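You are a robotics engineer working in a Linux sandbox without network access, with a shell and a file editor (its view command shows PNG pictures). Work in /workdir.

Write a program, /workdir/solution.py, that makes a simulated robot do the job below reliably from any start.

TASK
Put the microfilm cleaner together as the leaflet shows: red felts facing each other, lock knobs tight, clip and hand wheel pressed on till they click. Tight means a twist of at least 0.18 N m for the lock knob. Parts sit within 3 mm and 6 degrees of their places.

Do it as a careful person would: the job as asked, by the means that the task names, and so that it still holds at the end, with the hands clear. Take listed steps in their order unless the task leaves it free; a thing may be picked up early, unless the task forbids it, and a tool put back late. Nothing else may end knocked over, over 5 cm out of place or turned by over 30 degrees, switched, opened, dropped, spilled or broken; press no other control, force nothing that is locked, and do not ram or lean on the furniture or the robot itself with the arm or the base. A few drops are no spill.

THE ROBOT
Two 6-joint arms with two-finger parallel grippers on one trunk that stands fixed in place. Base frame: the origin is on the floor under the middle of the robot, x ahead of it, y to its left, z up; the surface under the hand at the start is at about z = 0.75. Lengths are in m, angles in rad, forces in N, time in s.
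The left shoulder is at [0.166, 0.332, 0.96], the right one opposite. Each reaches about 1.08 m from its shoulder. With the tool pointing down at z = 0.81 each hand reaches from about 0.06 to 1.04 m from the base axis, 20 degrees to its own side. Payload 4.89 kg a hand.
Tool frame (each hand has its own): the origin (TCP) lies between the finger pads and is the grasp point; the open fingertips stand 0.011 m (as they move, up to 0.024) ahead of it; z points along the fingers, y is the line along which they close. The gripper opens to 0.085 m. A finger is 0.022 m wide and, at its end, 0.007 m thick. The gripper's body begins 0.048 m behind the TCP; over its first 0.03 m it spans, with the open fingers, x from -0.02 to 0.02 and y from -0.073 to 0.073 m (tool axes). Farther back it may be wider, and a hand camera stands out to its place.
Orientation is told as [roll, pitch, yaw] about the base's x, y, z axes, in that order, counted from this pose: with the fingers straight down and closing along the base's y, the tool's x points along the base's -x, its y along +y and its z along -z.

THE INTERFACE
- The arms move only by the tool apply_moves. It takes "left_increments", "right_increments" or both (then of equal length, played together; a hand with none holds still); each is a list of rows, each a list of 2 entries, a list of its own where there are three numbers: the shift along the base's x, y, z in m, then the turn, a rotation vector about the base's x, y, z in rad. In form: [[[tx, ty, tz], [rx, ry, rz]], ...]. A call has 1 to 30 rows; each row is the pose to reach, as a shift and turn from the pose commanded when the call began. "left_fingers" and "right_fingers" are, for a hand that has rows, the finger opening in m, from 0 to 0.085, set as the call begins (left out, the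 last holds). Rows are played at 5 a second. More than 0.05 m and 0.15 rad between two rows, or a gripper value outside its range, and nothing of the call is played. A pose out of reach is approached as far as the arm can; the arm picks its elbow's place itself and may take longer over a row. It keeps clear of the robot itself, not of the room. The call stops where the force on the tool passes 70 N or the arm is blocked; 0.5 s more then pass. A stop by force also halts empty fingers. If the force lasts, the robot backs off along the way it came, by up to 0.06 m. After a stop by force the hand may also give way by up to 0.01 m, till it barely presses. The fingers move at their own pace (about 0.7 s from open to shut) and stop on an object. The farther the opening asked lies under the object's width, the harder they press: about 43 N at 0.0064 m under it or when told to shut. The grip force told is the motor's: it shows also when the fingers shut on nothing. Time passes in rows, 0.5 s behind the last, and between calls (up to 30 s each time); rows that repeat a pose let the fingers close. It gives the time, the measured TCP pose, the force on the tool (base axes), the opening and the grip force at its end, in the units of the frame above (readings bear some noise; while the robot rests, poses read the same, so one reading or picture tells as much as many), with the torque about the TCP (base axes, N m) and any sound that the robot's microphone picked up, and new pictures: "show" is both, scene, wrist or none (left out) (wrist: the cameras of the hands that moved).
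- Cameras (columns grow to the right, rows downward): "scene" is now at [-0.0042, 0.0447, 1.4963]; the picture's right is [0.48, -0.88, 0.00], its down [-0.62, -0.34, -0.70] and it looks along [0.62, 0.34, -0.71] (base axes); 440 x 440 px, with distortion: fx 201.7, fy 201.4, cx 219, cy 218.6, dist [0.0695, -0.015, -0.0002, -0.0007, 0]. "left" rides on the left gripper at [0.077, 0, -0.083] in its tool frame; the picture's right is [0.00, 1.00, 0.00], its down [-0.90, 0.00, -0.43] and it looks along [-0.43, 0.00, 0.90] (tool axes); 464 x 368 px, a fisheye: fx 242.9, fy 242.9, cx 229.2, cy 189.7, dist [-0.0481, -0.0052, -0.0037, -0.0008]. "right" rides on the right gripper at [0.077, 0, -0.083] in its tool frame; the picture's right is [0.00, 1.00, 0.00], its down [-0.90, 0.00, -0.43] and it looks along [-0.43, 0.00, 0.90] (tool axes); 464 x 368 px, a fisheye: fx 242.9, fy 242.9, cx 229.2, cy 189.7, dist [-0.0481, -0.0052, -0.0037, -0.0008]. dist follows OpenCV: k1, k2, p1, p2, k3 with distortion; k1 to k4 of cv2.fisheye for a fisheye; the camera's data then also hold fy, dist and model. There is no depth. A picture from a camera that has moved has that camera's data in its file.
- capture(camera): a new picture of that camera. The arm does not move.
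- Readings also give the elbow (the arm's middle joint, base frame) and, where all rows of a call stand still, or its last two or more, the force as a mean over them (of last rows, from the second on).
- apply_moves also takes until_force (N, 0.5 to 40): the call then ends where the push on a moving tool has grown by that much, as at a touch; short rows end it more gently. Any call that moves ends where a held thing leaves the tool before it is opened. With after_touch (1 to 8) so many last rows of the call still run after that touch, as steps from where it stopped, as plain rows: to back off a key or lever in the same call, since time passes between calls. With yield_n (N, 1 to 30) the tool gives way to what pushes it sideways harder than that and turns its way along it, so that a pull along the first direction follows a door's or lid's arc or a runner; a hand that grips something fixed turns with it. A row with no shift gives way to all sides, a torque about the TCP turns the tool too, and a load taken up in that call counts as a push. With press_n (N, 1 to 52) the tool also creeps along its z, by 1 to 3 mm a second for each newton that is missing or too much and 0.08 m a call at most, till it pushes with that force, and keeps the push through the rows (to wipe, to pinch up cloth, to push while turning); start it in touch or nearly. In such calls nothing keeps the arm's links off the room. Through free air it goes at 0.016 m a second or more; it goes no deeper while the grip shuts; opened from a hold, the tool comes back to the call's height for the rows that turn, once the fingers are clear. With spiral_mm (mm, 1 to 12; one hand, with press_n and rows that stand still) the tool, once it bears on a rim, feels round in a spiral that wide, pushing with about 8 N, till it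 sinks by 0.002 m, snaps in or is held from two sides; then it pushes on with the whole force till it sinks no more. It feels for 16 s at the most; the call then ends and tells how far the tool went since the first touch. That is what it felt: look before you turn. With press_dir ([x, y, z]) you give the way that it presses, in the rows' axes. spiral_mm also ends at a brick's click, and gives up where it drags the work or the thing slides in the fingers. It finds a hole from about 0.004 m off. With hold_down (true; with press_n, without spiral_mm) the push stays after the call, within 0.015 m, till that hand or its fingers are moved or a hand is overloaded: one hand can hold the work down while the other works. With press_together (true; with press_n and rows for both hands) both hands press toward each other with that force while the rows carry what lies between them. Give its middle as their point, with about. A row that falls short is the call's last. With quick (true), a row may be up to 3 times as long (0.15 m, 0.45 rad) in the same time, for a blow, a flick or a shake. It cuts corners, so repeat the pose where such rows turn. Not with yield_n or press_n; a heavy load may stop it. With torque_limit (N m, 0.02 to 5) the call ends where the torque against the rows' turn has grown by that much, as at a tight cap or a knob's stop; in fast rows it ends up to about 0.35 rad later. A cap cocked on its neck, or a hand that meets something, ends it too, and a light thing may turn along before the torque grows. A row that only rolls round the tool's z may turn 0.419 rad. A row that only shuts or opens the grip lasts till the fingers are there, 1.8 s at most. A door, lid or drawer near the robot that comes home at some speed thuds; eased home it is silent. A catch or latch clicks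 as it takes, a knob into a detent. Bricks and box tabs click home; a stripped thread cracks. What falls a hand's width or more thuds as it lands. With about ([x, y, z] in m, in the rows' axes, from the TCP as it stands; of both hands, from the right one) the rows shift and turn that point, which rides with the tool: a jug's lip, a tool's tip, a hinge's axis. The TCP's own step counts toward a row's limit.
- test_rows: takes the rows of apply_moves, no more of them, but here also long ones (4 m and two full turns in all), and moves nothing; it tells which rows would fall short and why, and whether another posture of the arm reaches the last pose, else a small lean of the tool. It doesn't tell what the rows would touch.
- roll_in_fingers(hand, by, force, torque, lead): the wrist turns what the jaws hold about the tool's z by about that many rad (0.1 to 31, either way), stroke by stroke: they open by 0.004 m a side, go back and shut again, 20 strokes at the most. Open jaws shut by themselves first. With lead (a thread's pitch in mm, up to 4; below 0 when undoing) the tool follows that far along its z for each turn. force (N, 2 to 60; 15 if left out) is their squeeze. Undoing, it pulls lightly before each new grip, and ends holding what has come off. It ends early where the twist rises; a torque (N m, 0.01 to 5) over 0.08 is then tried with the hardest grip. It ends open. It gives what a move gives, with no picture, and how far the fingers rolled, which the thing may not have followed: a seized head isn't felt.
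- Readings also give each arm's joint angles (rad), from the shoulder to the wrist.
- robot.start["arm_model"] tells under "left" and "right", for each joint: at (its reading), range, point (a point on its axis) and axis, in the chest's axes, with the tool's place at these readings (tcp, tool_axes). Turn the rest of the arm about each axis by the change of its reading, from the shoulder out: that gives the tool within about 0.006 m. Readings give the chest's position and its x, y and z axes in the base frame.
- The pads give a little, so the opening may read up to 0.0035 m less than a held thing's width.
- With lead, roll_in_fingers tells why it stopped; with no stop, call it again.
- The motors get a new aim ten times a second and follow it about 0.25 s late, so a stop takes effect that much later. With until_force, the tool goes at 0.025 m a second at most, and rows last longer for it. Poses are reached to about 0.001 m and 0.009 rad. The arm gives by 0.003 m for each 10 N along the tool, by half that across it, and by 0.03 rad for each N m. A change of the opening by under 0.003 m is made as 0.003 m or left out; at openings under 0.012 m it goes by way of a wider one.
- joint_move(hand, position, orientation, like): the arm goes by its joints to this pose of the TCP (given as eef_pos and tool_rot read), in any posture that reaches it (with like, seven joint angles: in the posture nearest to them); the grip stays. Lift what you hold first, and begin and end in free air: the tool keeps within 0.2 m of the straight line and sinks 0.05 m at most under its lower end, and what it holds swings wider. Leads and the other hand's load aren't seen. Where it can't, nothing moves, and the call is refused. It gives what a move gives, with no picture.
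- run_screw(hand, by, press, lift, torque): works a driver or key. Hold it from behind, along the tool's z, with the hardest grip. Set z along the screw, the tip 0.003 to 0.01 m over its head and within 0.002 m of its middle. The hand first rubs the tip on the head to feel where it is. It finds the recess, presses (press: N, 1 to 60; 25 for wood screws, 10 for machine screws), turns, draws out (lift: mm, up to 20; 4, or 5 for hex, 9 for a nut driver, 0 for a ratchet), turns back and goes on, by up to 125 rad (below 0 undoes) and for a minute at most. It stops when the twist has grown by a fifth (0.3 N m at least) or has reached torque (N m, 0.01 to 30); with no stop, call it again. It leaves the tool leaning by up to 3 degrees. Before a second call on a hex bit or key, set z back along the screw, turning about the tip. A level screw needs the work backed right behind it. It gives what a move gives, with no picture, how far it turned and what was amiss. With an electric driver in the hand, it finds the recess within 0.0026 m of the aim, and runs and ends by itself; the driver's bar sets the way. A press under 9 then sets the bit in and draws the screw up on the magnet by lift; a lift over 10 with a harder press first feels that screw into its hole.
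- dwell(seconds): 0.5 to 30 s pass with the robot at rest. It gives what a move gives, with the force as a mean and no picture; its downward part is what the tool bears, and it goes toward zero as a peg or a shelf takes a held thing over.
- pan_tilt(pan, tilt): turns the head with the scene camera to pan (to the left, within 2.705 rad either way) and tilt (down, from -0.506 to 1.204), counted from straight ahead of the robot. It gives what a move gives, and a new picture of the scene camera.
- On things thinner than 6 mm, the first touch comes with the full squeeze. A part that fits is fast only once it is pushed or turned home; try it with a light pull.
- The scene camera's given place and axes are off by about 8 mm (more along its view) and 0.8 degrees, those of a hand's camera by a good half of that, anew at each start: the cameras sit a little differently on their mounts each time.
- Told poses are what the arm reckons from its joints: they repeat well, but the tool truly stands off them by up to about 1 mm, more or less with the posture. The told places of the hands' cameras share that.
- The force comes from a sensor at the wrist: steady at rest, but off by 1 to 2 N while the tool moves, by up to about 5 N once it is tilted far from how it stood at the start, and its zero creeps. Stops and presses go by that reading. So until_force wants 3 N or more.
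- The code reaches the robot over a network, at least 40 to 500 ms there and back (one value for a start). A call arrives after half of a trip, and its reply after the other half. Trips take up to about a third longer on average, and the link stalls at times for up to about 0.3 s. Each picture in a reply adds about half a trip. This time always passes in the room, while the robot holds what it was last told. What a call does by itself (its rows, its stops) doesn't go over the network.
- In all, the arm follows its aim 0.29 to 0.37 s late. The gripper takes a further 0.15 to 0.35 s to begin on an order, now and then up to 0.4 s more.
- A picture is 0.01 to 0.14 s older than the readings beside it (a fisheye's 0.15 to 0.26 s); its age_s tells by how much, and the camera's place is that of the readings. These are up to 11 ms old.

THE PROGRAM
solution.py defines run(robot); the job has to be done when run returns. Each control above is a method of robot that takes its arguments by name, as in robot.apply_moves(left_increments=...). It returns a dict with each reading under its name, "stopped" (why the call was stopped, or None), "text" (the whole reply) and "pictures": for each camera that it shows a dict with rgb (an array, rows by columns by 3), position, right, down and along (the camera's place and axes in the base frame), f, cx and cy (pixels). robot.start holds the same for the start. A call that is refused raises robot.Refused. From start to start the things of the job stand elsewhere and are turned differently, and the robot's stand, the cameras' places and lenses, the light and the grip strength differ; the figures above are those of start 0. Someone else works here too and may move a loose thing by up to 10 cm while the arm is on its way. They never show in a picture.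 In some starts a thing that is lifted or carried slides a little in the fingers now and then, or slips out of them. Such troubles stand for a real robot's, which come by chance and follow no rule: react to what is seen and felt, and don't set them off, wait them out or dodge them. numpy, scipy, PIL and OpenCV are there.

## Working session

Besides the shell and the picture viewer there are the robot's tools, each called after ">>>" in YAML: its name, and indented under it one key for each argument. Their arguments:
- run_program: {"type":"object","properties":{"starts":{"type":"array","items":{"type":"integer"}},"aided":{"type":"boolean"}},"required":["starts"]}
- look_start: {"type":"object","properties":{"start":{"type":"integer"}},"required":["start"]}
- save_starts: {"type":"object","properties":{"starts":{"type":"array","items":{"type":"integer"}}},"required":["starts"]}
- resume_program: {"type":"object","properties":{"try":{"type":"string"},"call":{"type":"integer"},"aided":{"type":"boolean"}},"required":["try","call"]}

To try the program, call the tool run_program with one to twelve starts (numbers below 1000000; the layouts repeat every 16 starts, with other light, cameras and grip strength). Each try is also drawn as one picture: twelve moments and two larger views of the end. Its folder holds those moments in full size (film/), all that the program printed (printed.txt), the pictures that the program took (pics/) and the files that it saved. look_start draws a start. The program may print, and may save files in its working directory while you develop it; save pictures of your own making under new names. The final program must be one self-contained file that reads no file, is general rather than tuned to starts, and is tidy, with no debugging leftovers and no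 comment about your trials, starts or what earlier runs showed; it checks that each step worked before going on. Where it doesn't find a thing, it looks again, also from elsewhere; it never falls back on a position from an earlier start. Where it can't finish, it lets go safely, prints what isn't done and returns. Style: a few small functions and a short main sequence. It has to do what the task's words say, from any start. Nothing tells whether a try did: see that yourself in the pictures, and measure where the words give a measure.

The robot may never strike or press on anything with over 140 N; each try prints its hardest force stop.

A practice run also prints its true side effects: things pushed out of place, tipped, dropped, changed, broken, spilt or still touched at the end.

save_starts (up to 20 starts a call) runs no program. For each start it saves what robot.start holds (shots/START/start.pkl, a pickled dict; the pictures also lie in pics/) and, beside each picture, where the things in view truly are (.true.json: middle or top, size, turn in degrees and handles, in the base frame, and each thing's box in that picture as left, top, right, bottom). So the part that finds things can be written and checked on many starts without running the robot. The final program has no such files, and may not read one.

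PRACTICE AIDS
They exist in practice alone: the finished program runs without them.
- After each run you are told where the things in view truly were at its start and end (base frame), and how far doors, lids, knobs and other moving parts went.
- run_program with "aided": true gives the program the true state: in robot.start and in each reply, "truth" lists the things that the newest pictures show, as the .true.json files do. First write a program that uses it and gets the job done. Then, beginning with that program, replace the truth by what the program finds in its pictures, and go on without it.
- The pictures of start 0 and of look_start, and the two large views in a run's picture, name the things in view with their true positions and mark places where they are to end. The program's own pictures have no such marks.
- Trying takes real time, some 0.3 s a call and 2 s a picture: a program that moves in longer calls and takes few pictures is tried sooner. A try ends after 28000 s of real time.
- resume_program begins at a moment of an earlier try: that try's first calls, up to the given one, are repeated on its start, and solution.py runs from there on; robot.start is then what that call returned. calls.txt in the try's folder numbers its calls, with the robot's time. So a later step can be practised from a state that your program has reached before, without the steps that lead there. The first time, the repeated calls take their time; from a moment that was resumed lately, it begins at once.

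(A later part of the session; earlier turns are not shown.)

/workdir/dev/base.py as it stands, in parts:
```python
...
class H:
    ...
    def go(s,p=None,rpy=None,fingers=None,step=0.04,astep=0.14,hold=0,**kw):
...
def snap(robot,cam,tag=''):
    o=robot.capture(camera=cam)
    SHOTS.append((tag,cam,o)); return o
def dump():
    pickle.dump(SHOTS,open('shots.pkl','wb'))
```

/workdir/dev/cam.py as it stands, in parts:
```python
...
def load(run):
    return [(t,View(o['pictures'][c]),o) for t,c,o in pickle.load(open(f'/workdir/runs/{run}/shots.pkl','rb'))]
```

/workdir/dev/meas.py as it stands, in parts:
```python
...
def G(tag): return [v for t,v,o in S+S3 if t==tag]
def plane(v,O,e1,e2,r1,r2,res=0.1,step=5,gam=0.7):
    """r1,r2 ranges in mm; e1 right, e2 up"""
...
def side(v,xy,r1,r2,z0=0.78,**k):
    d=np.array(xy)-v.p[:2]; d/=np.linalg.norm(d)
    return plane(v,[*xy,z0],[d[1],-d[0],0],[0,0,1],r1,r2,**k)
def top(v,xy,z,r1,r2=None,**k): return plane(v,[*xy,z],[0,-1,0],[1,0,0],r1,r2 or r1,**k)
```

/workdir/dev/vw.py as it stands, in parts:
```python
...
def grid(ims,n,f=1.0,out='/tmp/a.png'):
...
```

View /tmp/a.png

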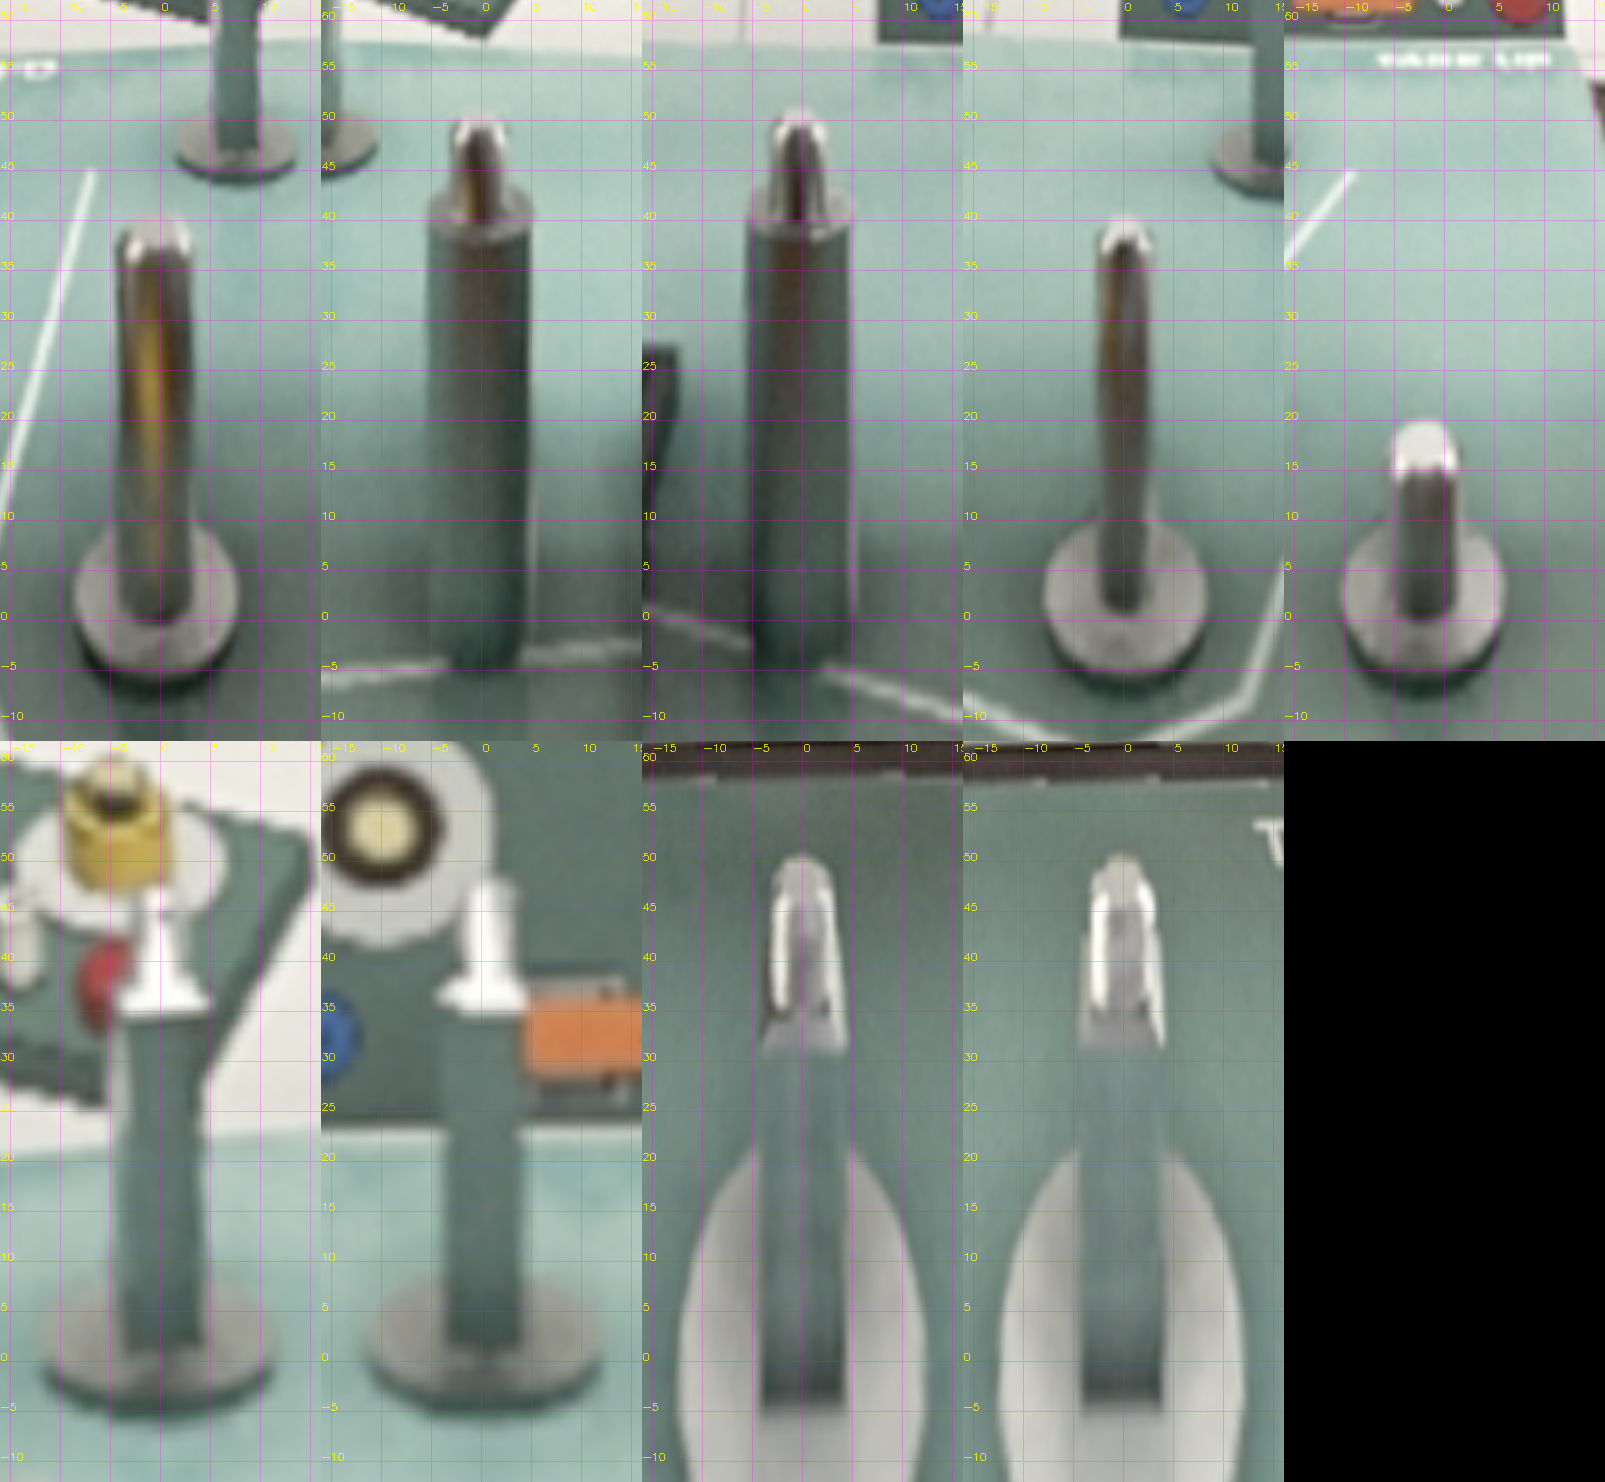

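View /tmp/b.png

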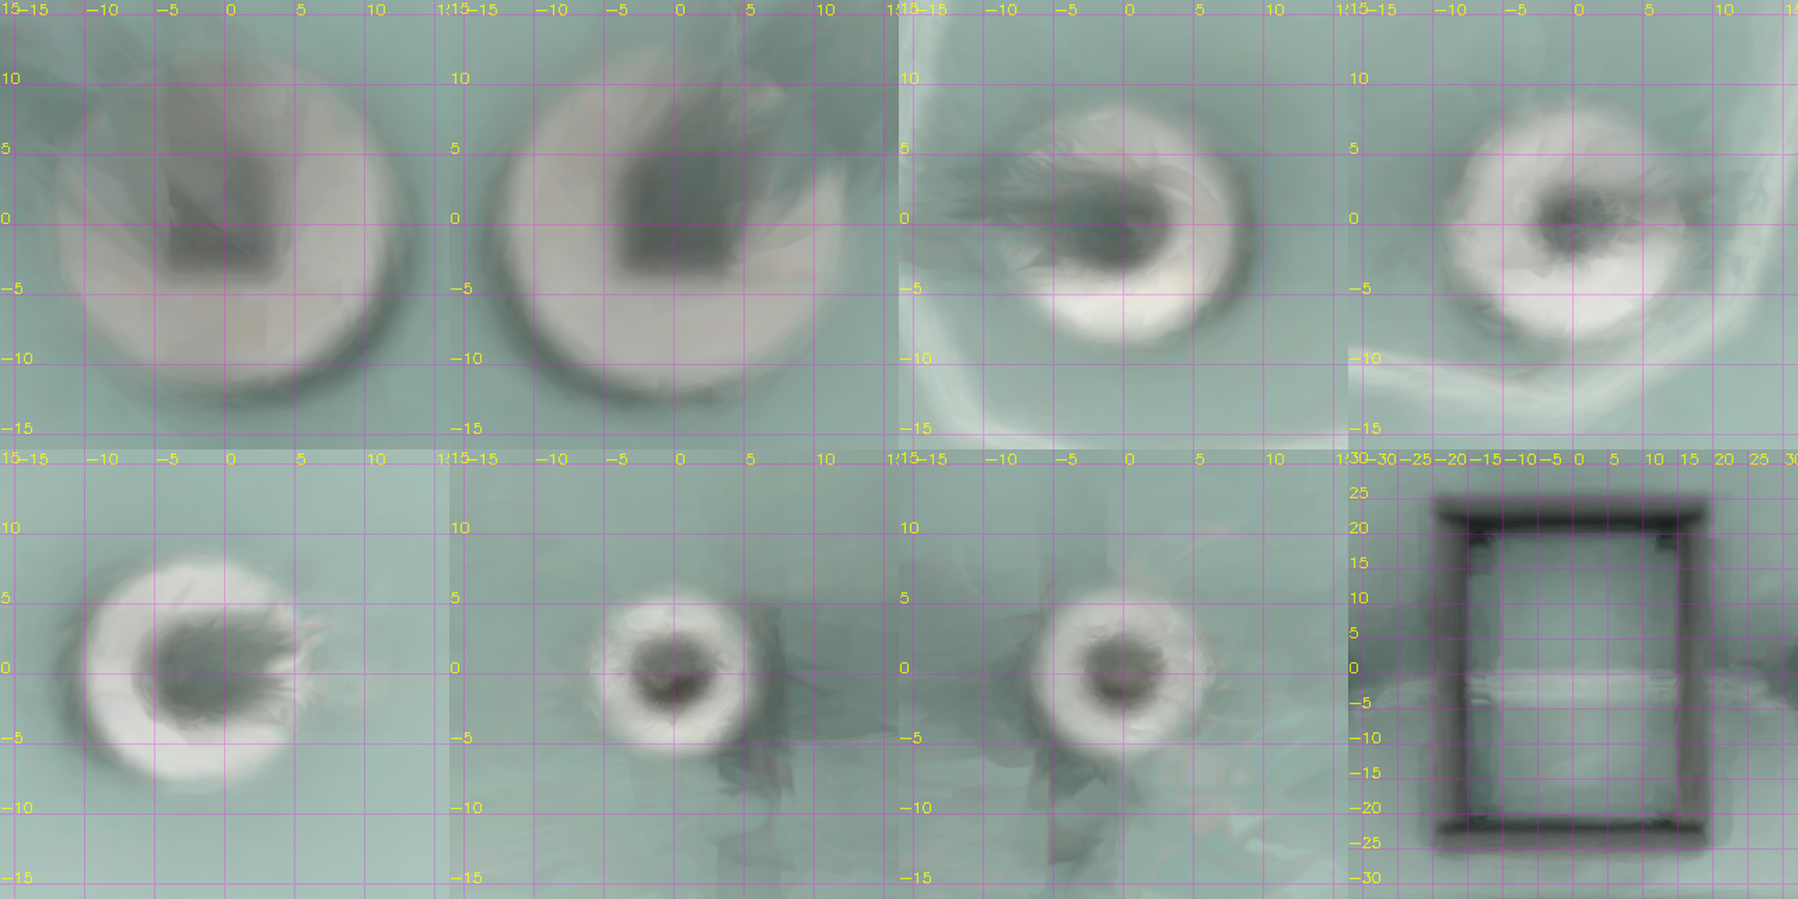

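```bash
cd /workdir; cat > dev/t.py <<'E'
from meas import *
P=dict(roll=[0.447,0.3,35],core=[0.433,0.54,35],guide=[0.47,0.786,41],platter=[0.677,0.724,39],dust=[0.663,0.86,39],wheel=[0.571,0.021,18],knob=[0.825,-0.011,18],felt=[0.685,-0.048,41])
ims=[side(G(k)[-1],p[:2],(-32,32),(-25,55),z0=0.75,res=0.14) for k,p in P.items()]
grid(ims,4)
ims=[top(G(k)[0],p[:2],0.75+p[2]*1e-3,(-32,32),res=0.14) for k,p in P.items()]
a=np.radians(-139); e1=[np.cos(a),np.sin(a),0]; e2=[-np.sin(a),np.cos(a),0]
ims+=[plane(G('clip')[i],[0.76,0.906,0.762],e1,e2,(-52,52),(-20,20),res=0.23) for i in range(3)]
grid(ims,4,1,'/tmp/b.png')
E
python3 dev/t.py
```

```text
(no output)
```

View /tmp/a.png

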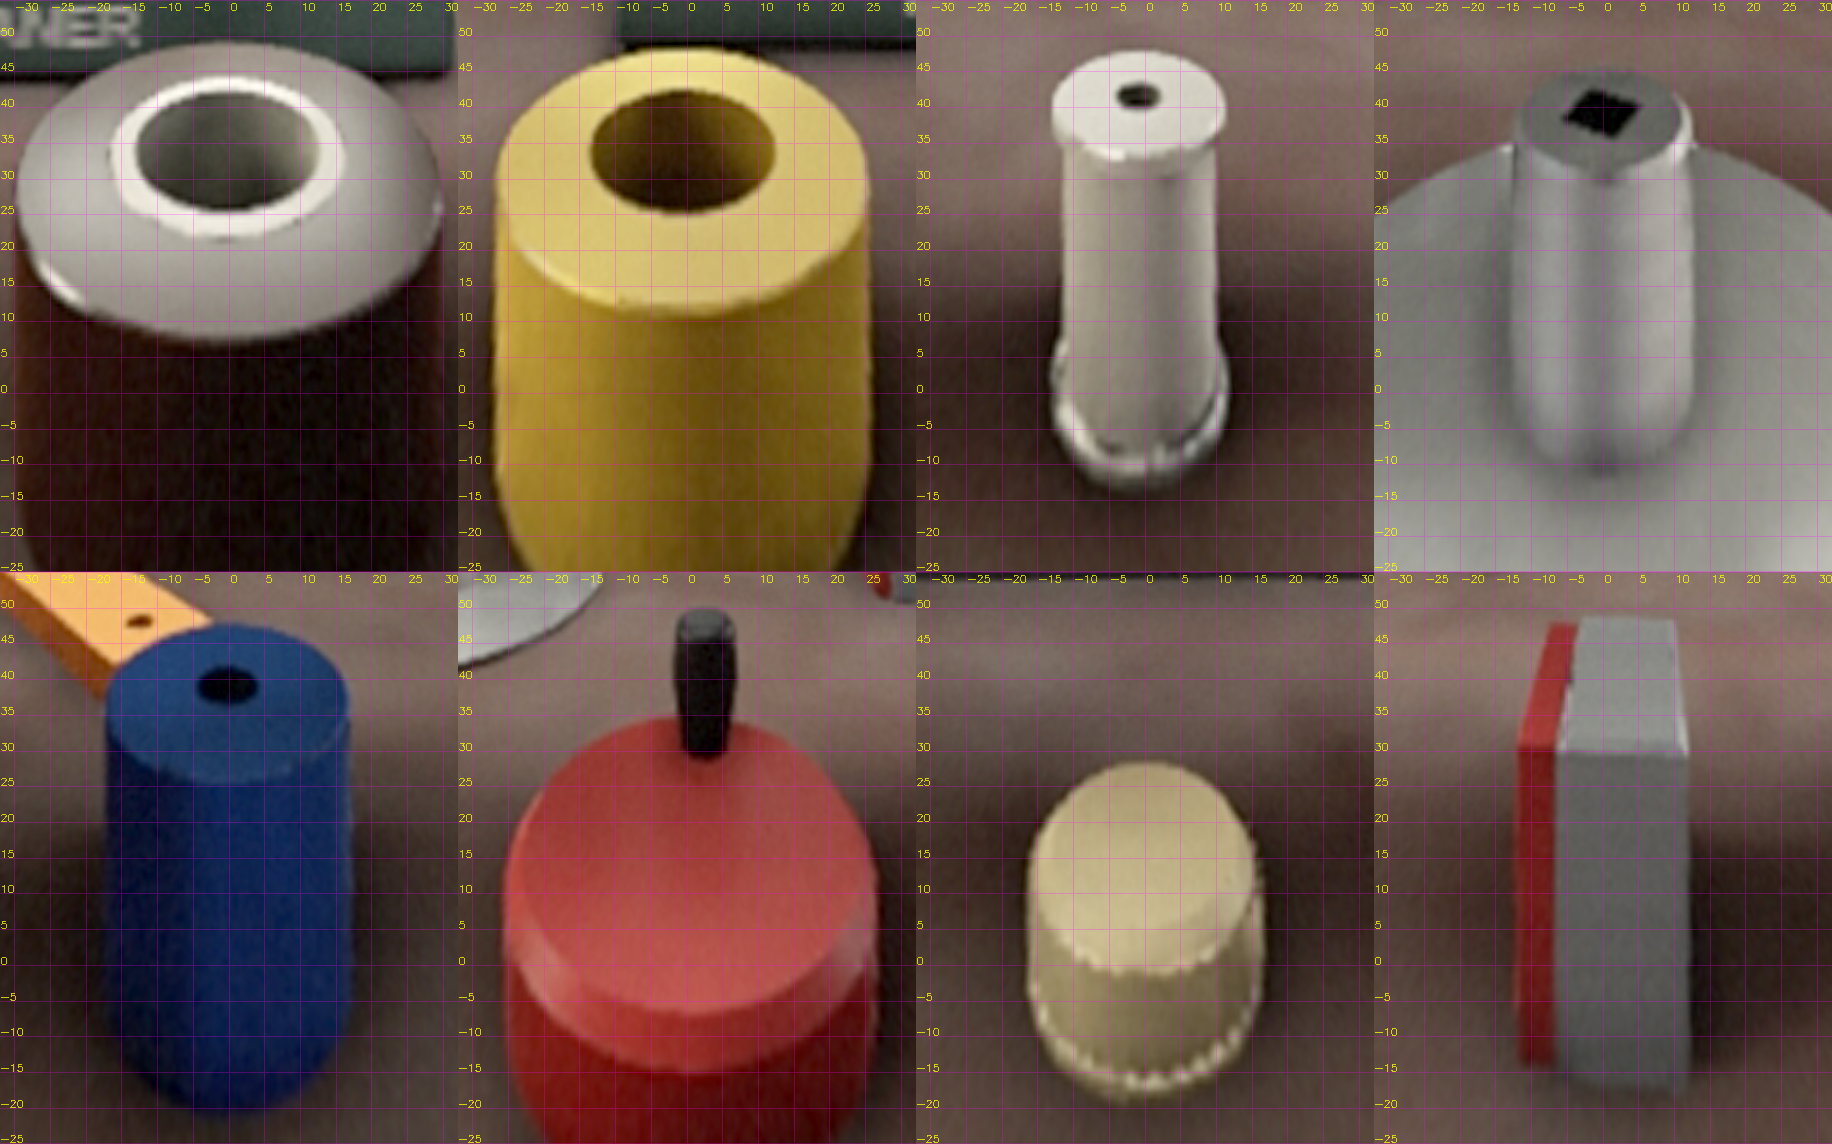

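View /tmp/b.png

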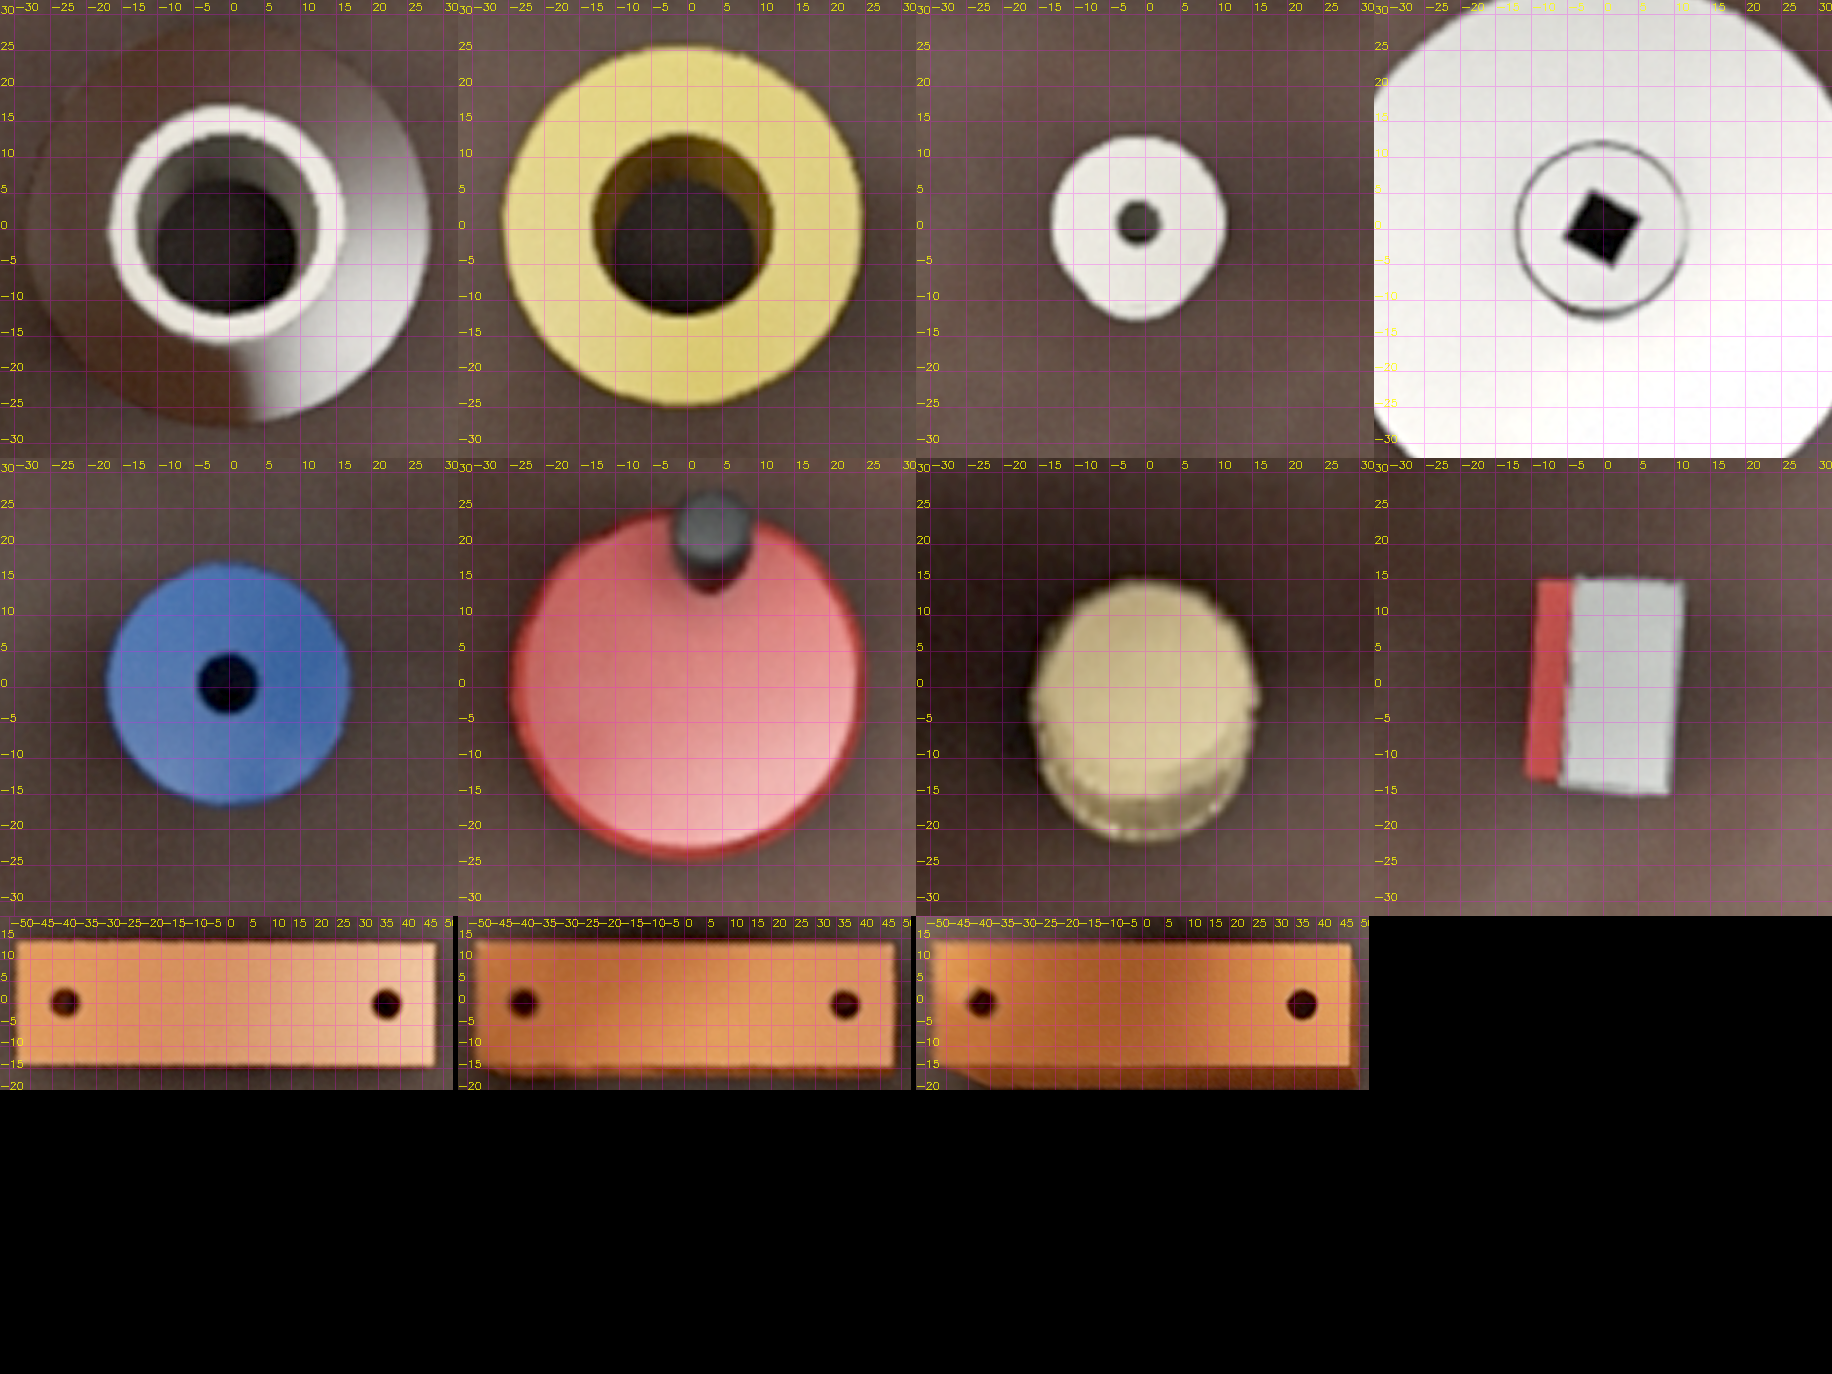

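```bash
cd /workdir; cat >> dev/base.py <<'E'
def show(h,tag=''):
    o=h.last; s=h.side
    print(tag,'t',o['clock'],'p',o[s+'_eef_pos'],'cmd-p',np.round((h.p-o[s+'_eef_pos'])*1e3,1),'r',o[s+'_tool_rot'],'F',o.get(s+'_mean force',o[s+'_force']),'T',o[s+'_ft_torque'],'w',o[s+'_opening'],o[s+'_grip_force'],o['stopped'],{k:v for k,v in o.items() if k not in KNOWN and not k.startswith(('left_','right_','left j','right j'))})
KNOWN={'stopped','text','clock','chest position','chest axes','head pan, tilt','truth','pictures','arm_model'}
def fine(h,p,rpy,n=3):
    p=np.array(p,float); Rw=Rot.from_euler('xyz',rpy)
    h.go(p,rpy,hold=1); show(h,'  arrive')
    for i in range(n):
        e=p-h.last[h.side+'_eef_pos']; er=Rw*Rot.from_euler('xyz',h.last[h.side+'_tool_rot']).inv()
        if np.abs(e).max()<0.00015 and er.magnitude()<0.002: break
        h.go(h.p+e,(er*h.R).as_euler('xyz'),hold=1); show(h,'  fine')
def truth(o,name):
    print('TRUE',[(t['centre'],t['yaw'],t['tilt']) for t in o['truth'] if t['name']==name])
E
cat > dev/e3.py <<'E'
def run(robot):
    L=H(robot,'left'); R=H(robot,'right')
    R.go([0.35,-0.45,1.05])
    x,y=0.6773,0.7244; yaw=np.radians(-30)
    L.go([x,y,0.9],[0,0,yaw],fingers=0.05)
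    fine(L,[x,y,0.84],[0,0,yaw])
    fine(L,[x,y,0.787],[0,0,yaw]); snap(robot,'left','open')
    L.go(fingers=0.0,hold=2); show(L,'grip'); snap(robot,'left','grip')
    L.go([x,y,0.90]); show(L,'lift')
    X,Y=0.6434,0.4852
    L.go([X,Y,0.90],[0,0,0])
    fine(L,[X,Y,0.872],[0,0,0]); truth(snap(robot,'left','above'),'film platter')
    for k in range(1,8):
        o=L.go([L.p[0],L.p[1],L.p[2]-0.009],step=0.003,until_force=6); show(L,'down')
        if o['stopped']: print(o['text']); break
    L.go(hold=3); show(L,'hold')
    truth(snap(robot,'left','in'),'film platter')
    L.go(hold=3,press_n=8,spiral_mm=3); show(L,'spiral'); print(L.last['text'])
    L.go(hold=3); show(L,'hold')
    truth(snap(robot,'left','in'),'film platter')
    dump()
E
cat dev/base.py dev/e3.py > solution.py
```

```text
(no output)
```

>>> run_program:
  starts: [3]
  aided: true

```text
start 3: the program ran to its end; ended at 52 s after 31 calls; force stops 0; side effects: fc platter0 is still touched; picture: runs/005_start3/film.png
truly, at the start (base frame, m): film platter middle [0.677, 0.724, 0.769], turned -120.0 degrees; film platter middle [0.683, 0.098, 0.769], turned -63.0 degrees; film roll middle [0.447, 0.3, 0.767], turned 128.0 degrees; empty core middle [0.433, 0.54, 0.767], turned -177.0 degrees; guide roller middle [0.47, 0.786, 0.77], turned -153.0 degrees; dust roller middle [0.663, 0.86, 0.769], turned -171.0 degrees; felt pad block middle [0.886, 0.131, 0.77], turned 104.0 degrees; felt pad block middle [0.685, -0.048, 0.77], turned -4.0 degrees; lock knob middle [0.875, 0.665, 0.759], turned -164.0 degrees; lock knob middle [0.825, -0.011, 0.759], turned -142.0 degrees; pad clip middle [0.76, 0.906, 0.756], turned -139.0 degrees; hand wheel middle [0.571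, 0.021, 0.77], turned -10.0 degrees; cleaner deck middle [0.61, 0.4, 0.79], turned -90.0 degrees; leaflet middle [0.829, 0.4, 0.883], turned -90.0 degrees
truly, at the end (base frame, m): film platter middle [0.643, 0.485, 0.803], turned -90.0 degrees; film platter middle [0.683, 0.098, 0.769], turned -63.0 degrees; film roll middle [0.447, 0.3, 0.767], turned 128.0 degrees; empty core middle [0.433, 0.54, 0.767], turned -177.0 degrees; dust roller middle [0.663, 0.86, 0.769], turned -171.0 degrees; felt pad block middle [0.886, 0.131, 0.77], turned 104.0 degrees; felt pad block middle [0.685, -0.048, 0.77], turned -4.0 degrees; lock knob middle [0.825, -0.011, 0.759], turned -142.0 degrees; pad clip middle [0.76, 0.906, 0.756], turned -139.0 degrees; hand wheel middle [0.571, 0.021, 0.77], turned -10.0 degrees; cleaner deck middle [0.61, 0.4, 0.79], turned -90.0 degrees; leaflet middle [0.829, 0.4, 0.883], turned -90.0 degrees; lamp three post middle [1.03, 0.55, 1.012], turned to 0.0 degrees (shut -25.0, open 25.0)
truly, parts that move: lamp three post turns from -25 (shut) to 25 (open) degrees: 0 at the start, 0 to 0 on the way, 0 at the end
 [-0.131, -0.287, 1.316]
left joints allow a turn about the tool's z of: [2.618, -3.316]
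chest position: [0.0, -0.0, 0.9601]
chest axes: [[1.0, 0.0, 0.0], [0.0, 1.0, 0.0], [0.0, 0.0, 1.0]]
head pan, tilt: [0.496, 0.824]
stopped in row 4 (left hand): the force on the tool changed by as much as was asked; the commanded pose now lies on the row's line, as far along as the tool got
hold t 43.3 p [0.6436, 0.4855, 0.8205] cmd-p [0. 0. 0.] r [-0.007, 0.0, -0.002] F [0.8, -0.37, -0.29] T [0.04, 0.1, 0.0] w 0.0249 40.9 None {}
TRUE [([0.643, 0.485, 0.803], -90.0, 0), ([0.683, 0.098, 0.769], -63.0, 0)]
STOPPED stopped in row 4 (left hand): it sank and bears again, or is held from two sides; the commanded pose is now the measured one
spiral t 49.9 p [0.6438, 0.4843, 0.8203] cmd-p [0. 0. 0.] r [0.002, -0.002, -0.01] F [-0.06, -0.6, 6.08] T [0.06, 0.09, 0.01] w 0.0249 40.5 stopped in row 4 (left hand): it sank and bears again, or is held from two sides; the commanded pose is now the measured one {'the left tool went since the first touch': [0.0001, -0.0007, -0.0002], 'stopped in row 4 (left hand)': 'it sank and bears again, or is held from two sides; the commanded pose is now the measured one'}
clock: 49.9
left_eef_pos: [0.6438, 0.4843, 0.8203]
left_tool_rot: [0.002, -0.002, -0.01]
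left_force: [0.2, 0.7, -0.3]
left_mean force: [-0.06, -0.6, 6.08]
left_ft_torque: [0.06, 0.09, 0.01]
left_opening: 0.0249
left_grip_force: 40.5
left_joint angles: [-0.34, 0.471, 0.0, 1.881, 2.356, 1.573, -0.351]
left_elbow: [0.245, 0.4781, 1.339]
right_eef_pos: [0.3495, -0.4498, 1.0497]
right_tool_rot: [0.0, 0.0, 0.0]
right_force: [0.0, 0.5, 0.3]
right_mean force: [-0.09, 0.02, 0.48]
right_ft_torque: [-0.05, -0.02, -0.01]
right_opening: 0.0851
right_grip_force: 0.1
right_joint angles: [-0.581, -0.579, 0.0, 2.211, 1.632, 1.571, -0.581]
right_elbow: [-0.131, -0.287, 1.316]
left joints allow a turn about the tool's z of: [2.618, -3.316]
the left tool went since the first touch: [0.0001, -0.0007, -0.0002]
chest position: [0.0, -0.0, 0.9601]
chest axes: [[1.0, -0.0001, 0.0001], [0.0001, 1.0, -0.0001], [-0.0001, 0.0001, 1.0]]
head pan, tilt: [0.496, 0.824]
stopped in row 4 (left hand): it sank and bears again, or is held from two sides; the commanded pose is now the measured one
hold t 51.7 p [0.6438, 0.4843, 0.8203] cmd-p [0. 0. 0.] r [0.002, -0.004, -0.01] F [0.46, 0.82, -0.47] T [0.03, 0.03, 0.01] w 0.0249 40.3 None {}
TRUE [([0.643, 0.485, 0.803], -90.0, 0), ([0.683, 0.098, 0.769], -63.0, 0)]
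```

```bash
cd /workdir; cat $(ls -d runs/* | tail -1)/printed.txt
```

```text
  arrive t 8.1 p [0.6774, 0.7244, 0.84] cmd-p [-0.1  0.   0. ] r [-0.002, -0.002, -0.524] F [1.0, -0.1, -0.2] T [0.01, 0.13, 0.01] w 0.0504 0.1 None {}
  fine t 9.5 p [0.6773, 0.7244, 0.8404] cmd-p [-0.1  0.  -0.4] r [-0.002, -0.002, -0.524] F [0.3, -0.2, -0.2] T [0.03, 0.04, 0.01] w 0.0504 0.0 None {}
  fine t 10.8 p [0.6774, 0.7244, 0.8392] cmd-p [-0.2  0.   0.4] r [0.003, 0.007, -0.524] F [0.4, -0.6, -0.5] T [0.08, 0.05, 0.01] w 0.0504 0.0 None {}
  fine t 12.2 p [0.6772, 0.7243, 0.8404] cmd-p [-0.1  0.1 -0. ] r [-0.002, -0.002, -0.524] F [1.0, -0.1, -0.8] T [0.0, 0.13, 0.0] w 0.0504 0.0 None {}
  arrive t 13.7 p [0.6776, 0.7244, 0.7872] cmd-p [-0.3  0.  -0.2] r [-0.002, -0.002, -0.524] F [0.5, -0.2, -0.8] T [0.03, 0.07, 0.0] w 0.0504 0.1 None {}
  fine t 15.1 p [0.6775, 0.7244, 0.7873] cmd-p [-0.5  0.  -0.5] r [-0.002, -0.002, -0.524] F [0.4, -0.4, -0.7] T [0.06, 0.05, 0.0] w 0.0504 0.0 None {}
  fine t 16.5 p [0.6767, 0.7239, 0.7863] cmd-p [0.1 0.5 0.2] r [0.003, 0.007, -0.524] F [0.8, 0.0, -0.9] T [0.0, 0.11, 0.01] w 0.0504 0.1 None {}
  fine t 17.8 p [0.6775, 0.7244, 0.7872] cmd-p [-0.1  0.5  0. ] r [-0.002, -0.001, -0.524] F [0.3, -0.2, -0.6] T [0.03, 0.03, 0.0] w 0.0504 0.0 None {}
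grip t 20.5 p [0.6774, 0.7244, 0.7873] cmd-p [ 0.   0.5 -0.1] r [-0.002, -0.001, -0.524] F [0.04, 0.03, -0.29] T [-0.01, 0.02, 0.0] w 0.0249 40.5 None {}
lift t 22.6 p [0.6775, 0.7247, 0.9004] cmd-p [-0.2 -0.3 -0.4] r [-0.002, 0.0, -0.524] F [0.6, 0.0, -2.6] T [-0.01, 0.07, -0.01] w 0.0249 40.8 None {}
  arrive t 26.2 p [0.6434, 0.4854, 0.8719] cmd-p [ 0.  -0.2  0.1] r [0.0, 0.003, -0.002] F [-0.1, -0.4, -1.4] T [0.05, -0.01, 0.01] w 0.0249 40.3 None {}
  fine t 27.5 p [0.6431, 0.4853, 0.8716] cmd-p [ 0.3 -0.3  0.5] r [0.004, -0.004, 0.007] F [0.8, -0.7, -1.0] T [0.11, 0.11, 0.0] w 0.0249 40.5 None {}
  fine t 28.8 p [0.6438, 0.4846, 0.8726] cmd-p [-0.1  0.3 -0.1] r [0.0, 0.004, -0.002] F [0.5, -0.2, -0.6] T [0.03, 0.07, -0.01] w 0.0249 40.5 None {}
  fine t 30.2 p [0.643, 0.4855, 0.8722] cmd-p [ 0.3  0.  -0.3] r [-0.009, 0.0, -0.002] F [0.8, -0.6, -1.6] T [0.07, 0.11, 0.0] w 0.0249 40.8 None {}
TRUE [([0.643, 0.485, 0.854], -90.0, 0), ([0.683, 0.098, 0.769], -63.0, 0)]
down t 32.5 p [0.6432, 0.4855, 0.863] cmd-p [ 0.1  0.  -0.1] r [-0.009, 0.0, -0.002] F [-0.3, -0.3, -0.7] T [0.03, -0.05, 0.0] w 0.0249 41.2 None {}
down t 34.2 p [0.643, 0.4857, 0.8543] cmd-p [ 0.3 -0.2 -0.4] r [-0.009, 0.0, -0.002] F [0.3, -0.3, -1.0] T [0.04, 0.04, 0.01] w 0.0249 40.5 None {}
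down t 35.9 p [0.6436, 0.4854, 0.8449] cmd-p [-0.3  0.1 -0. ] r [-0.009, 0.0, -0.002] F [-0.3, -1.3, -0.5] T [0.14, -0.03, 0.0] w 0.0249 40.7 None {}
down t 37.7 p [0.6434, 0.4856, 0.836] cmd-p [-0.1 -0.1 -0.1] r [-0.009, 0.0, -0.002] F [0.9, -0.9, -1.2] T [0.08, 0.12, 0.0] w 0.0249 40.6 None {}
down t 39.4 p [0.6436, 0.4857, 0.8269] cmd-p [-0.3 -0.2 -0. ] r [-0.009, 0.0, -0.002] F [0.9, -0.1, -1.4] T [0.0, 0.12, 0.01] w 0.0249 40.5 None {}
STOPPED stopped in row 4 (left hand): the force on the tool changed by as much as was asked; the commanded pose now lies on the row's line, as far along as the tool got
down t 41.4 p [0.6436, 0.4855, 0.8205] cmd-p [0. 0. 0.] r [-0.007, 0.0, -0.002] F [0.4, -0.6, -0.1] T [0.09, 0.05, 0.0] w 0.0249 40.3 stopped in row 4 (left hand): the force on the tool changed by as much as was asked; the commanded pose now lies on the row's line, as far along as the tool got {'stopped in row 4 (left hand)': "the force on the tool changed by as much as was asked; the commanded pose now lies on the row's line, as far along as the tool got"}
clock: 41.4
left_eef_pos: [0.6436, 0.4855, 0.8205]
left_tool_rot: [-0.007, 0.0, -0.002]
left_force: [0.4, -0.6, -0.1]
left_ft_torque: [0.09, 0.05, 0.0]
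left_opening: 0.0249
left_grip_force: 40.3
left_joint angles: [-0.346, 0.473, 0.0, 1.878, 2.347, 1.564, -0.347]
left_elbow: [0.2439, 0.4791, 1.3379]
right_eef_pos: [0.3497, -0.4497, 1.0497]
right_tool_rot: [0.0, 0.0, 0.0]
right_force: [0.0, 0.1, 0.6]
right_ft_torque: [0.0, -0.04, -0.01]
right_opening: 0.0851
right_grip_force: 0.1
right_joint angles: [-0.581, -0.579, 0.0, 2.211, 1.632, 1.571, -0.581]
right_elbow: [-0.131, -0.287, 1.316]
left joints allow a turn about the tool's z of: [2.618, -3.316]
chest position: [0.0, -0.0, 0.9601]
chest axes: [[1.0, 0.0, 0.0], [0.0, 1.0, 0.0], [0.0, 0.0, 1.0]]
head pan, tilt: [0.496, 0.824]
stopped in row 4 (left hand): the force on the tool changed by as much as was asked; the commanded pose now lies on the row's line, as far along as the tool got
hold t 43.3 p [0.6436, 0.4855, 0.8205] cmd-p [0. 0. 0.] r [-0.007, 0.0, -0.002] F [0.8, -0.37, -0.29] T [0.04, 0.1, 0.0] w 0.0249 40.9 None {}
TRUE [([0.643, 0.485, 0.803], -90.0, 0), ([0.683, 0.098, 0.769], -63.0, 0)]
STOPPED stopped in row 4 (left hand): it sank and bears again, or is held from two sides; the commanded pose is now the measured one
spiral t 49.9 p [0.6438, 0.4843, 0.8203] cmd-p [0. 0. 0.] r [0.002, -0.002, -0.01] F [-0.06, -0.6, 6.08] T [0.06, 0.09, 0.01] w 0.0249 40.5 stopped in row 4 (left hand): it sank and bears again, or is held from two sides; the commanded pose is now the measured one {'the left tool went since the first touch': [0.0001, -0.0007, -0.0002], 'stopped in row 4 (left hand)': 'it sank and bears again, or is held from two sides; the commanded pose is now the measured one'}
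clock: 49.9
left_eef_pos: [0.6438, 0.4843, 0.8203]
left_tool_rot: [0.002, -0.002, -0.01]
left_force: [0.2, 0.7, -0.3]
left_mean force: [-0.06, -0.6, 6.08]
left_ft_torque: [0.06, 0.09, 0.01]
left_opening: 0.0249
left_grip_force: 40.5
left_joint angles: [-0.34, 0.471, 0.0, 1.881, 2.356, 1.573, -0.351]
left_elbow: [0.245, 0.4781, 1.339]
right_eef_pos: [0.3495, -0.4498, 1.0497]
right_tool_rot: [0.0, 0.0, 0.0]
right_force: [0.0, 0.5, 0.3]
right_mean force: [-0.09, 0.02, 0.48]
right_ft_torque: [-0.05, -0.02, -0.01]
right_opening: 0.0851
right_grip_force: 0.1
right_joint angles: [-0.581, -0.579, 0.0, 2.211, 1.632, 1.571, -0.581]
right_elbow: [-0.131, -0.287, 1.316]
left joints allow a turn about the tool's z of: [2.618, -3.316]
the left tool went since the first touch: [0.0001, -0.0007, -0.0002]
chest position: [0.0, -0.0, 0.9601]
chest axes: [[1.0, -0.0001, 0.0001], [0.0001, 1.0, -0.0001], [-0.0001, 0.0001, 1.0]]
head pan, tilt: [0.496, 0.824]
stopped in row 4 (left hand): it sank and bears again, or is held from two sides; the commanded pose is now the measured one
hold t 51.7 p [0.6438, 0.4843, 0.8203] cmd-p [0. 0. 0.] r [0.002, -0.004, -0.01] F [0.46, 0.82, -0.47] T [0.03, 0.03, 0.01] w 0.0249 40.3 None {}
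TRUE [([0.643, 0.485, 0.803], -90.0, 0), ([0.683, 0.098, 0.769], -63.0, 0)]
```

```bash
cd /workdir; cat > dev/e4.py <<'E'
def run(robot):
    L=H(robot,'left'); R=H(robot,'right')
    R.go([0.5,-0.2,1.1],hold=2); snap(robot,'right','env')
    R.go([0.75,-0.1,1.1],hold=2); snap(robot,'right','env')
    R.go([0.7,-0.1,1.1],[0,-0.8,0.3],hold=2); snap(robot,'right','env')
    R.go([0.5,-0.2,1.1],[0,0,0])
    for p,r in (([0.5,0.8,1.1],[0,0,0]),([0.75,0.8,1.1],[0,0,0]),([0.6,0.8,1.1],[0,-0.6,1.0]),([0.75,0.75,1.15],[0,-0.9,0]),([0.75,0.4,1.2],[0,-0.9,0]),([0.7,0.7,1.2],[0,-0.9,-0.5])):
        L.go(p,r,hold=2); snap(robot,'left','env')
    L.go([0.55,0.2,1.0],[0,0,0])
    R.go([0.55,-0.05,1.06],[0,0,1.57])
    R.go([0.55,0.0,1.1],[0,-1.1,1.57],hold=2); o=snap(robot,'right','hand'); o['L']=(L.last['left_eef_pos'],L.last['left_tool_rot'])
    for w in (0.085,0.06,0.04,0.03,0.0):
        L.go(rpy=[0,0,-1.57],fingers=w,hold=3); o=snap(robot,'right','hand'); o['L']=(L.last['left_eef_pos'],L.last['left_tool_rot'])
    dump()
E
cat dev/base.py dev/e4.py > solution.py
```

```text
(no output)
```

>>> run_program:
  starts: [3]
  aided: true

```text
start 3: the program ran to its end; ended at 60 s after 33 calls; force stops 0; side effects: none; picture: runs/006_start3/film.png
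truly, at the start (base frame, m): film platter middle [0.677, 0.724, 0.769], turned -120.0 degrees; film platter middle [0.683, 0.098, 0.769], turned -63.0 degrees; film roll middle [0.447, 0.3, 0.767], turned 128.0 degrees; empty core middle [0.433, 0.54, 0.767], turned -177.0 degrees; guide roller middle [0.47, 0.786, 0.77], turned -153.0 degrees; dust roller middle [0.663, 0.86, 0.769], turned -171.0 degrees; felt pad block middle [0.886, 0.131, 0.77], turned 104.0 degrees; felt pad block middle [0.685, -0.048, 0.77], turned -4.0 degrees; lock knob middle [0.875, 0.665, 0.759], turned -164.0 degrees; lock knob middle [0.825, -0.011, 0.759], turned -142.0 degrees; pad clip middle [0.76, 0.906, 0.756], turned -139.0 degrees; hand wheel middle [0.571, 0.021, 0.77], turned -10.0 degrees; cleaner deck middle [0.61, 0.4, 0.79], turned -90.0 degrees; leaflet middle [0.829, 0.4, 0.883], turned -90.0 degrees
truly, at the end (base frame, m): film platter middle [0.677, 0.724, 0.769], turned -120.0 degrees; film platter middle [0.683, 0.098, 0.769], turned -63.0 degrees; film roll middle [0.447, 0.3, 0.767], turned 128.0 degrees; empty core middle [0.433, 0.54, 0.767], turned -177.0 degrees; guide roller middle [0.47, 0.786, 0.77], turned -153.0 degrees; dust roller middle [0.663, 0.86, 0.769], turned -171.0 degrees; felt pad block middle [0.886, 0.131, 0.77], turned 104.0 degrees; felt pad block middle [0.685, -0.048, 0.77], turned -4.0 degrees; lock knob middle [0.875, 0.665, 0.759], turned -164.0 degrees; lock knob middle [0.825, -0.011, 0.759], turned -142.0 degrees; pad clip middle [0.76, 0.906, 0.756], turned -139.0 degrees; hand wheel middle [0.571, 0.021, 0.77], turned -10.0 degrees; cleaner deck middle [0.61, 0.4, 0.79], turned -90.0 degrees; leaflet middle [0.829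, 0.4, 0.883], turned -90.0 degrees
truly, parts that move: lamp three post turns from -25 (shut) to 25 (open) degrees: 0 at the start, 0 to 0 on the way, 0 at the end; lamp three shade turns from -50 (shut) to 50 (open) degrees: 0 at the start, 0 to 0 on the way, 0 at the end
```

```bash
cd /workdir; cat > dev/t.py <<'E'
from cam import *; from vw import *
S=load('006_start3')
grid([v.rgb[::-1,::-1] for t,v,o in S],4)
print({t['name']:t for _,v,o in S for t in o['truth'] if t['name'] not in('film platter','film roll','empty core','guide roller','dust roller','felt pad block','lock knob','pad clip','hand wheel')})
E
python3 dev/t.py
```

```text
{'cleaner deck': {'name': 'cleaner deck', 'centre': [0.61, 0.4, 0.79], 'size': [0.32, 0.18, 0.08], 'yaw': -90.0, 'tilt': 0, 'foot_top_z': [0.75, 0.83]}, 'leaflet': {'name': 'leaflet', 'centre': [0.829, 0.4, 0.883], 'size': [0.42, 0.193, 0.265], 'yaw': -90.0, 'tilt': 0, 'foot_top_z': [0.75, 1.015]}, 'lamp three post': {'name': 'lamp three post', 'centre': [1.03, 0.55, 1.012], 'moves': 'turns', 'axis': [-1.0, 0.0, 0.0], 'pivot': [1.03, 0.55, 0.785], 'now': 0.0, 'shut_open': [-25.0, 25.0]}, 'lamp three shade': {'name': 'lamp three shade', 'centre': [1.125, 0.656, 1.16], 'moves': 'turns', 'axis': [-1.0, 0.0, 0.0], 'pivot': [1.03, 0.55, 1.17], 'now': 0.0, 'shut_open': [-50.0, 50.0]}}
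```

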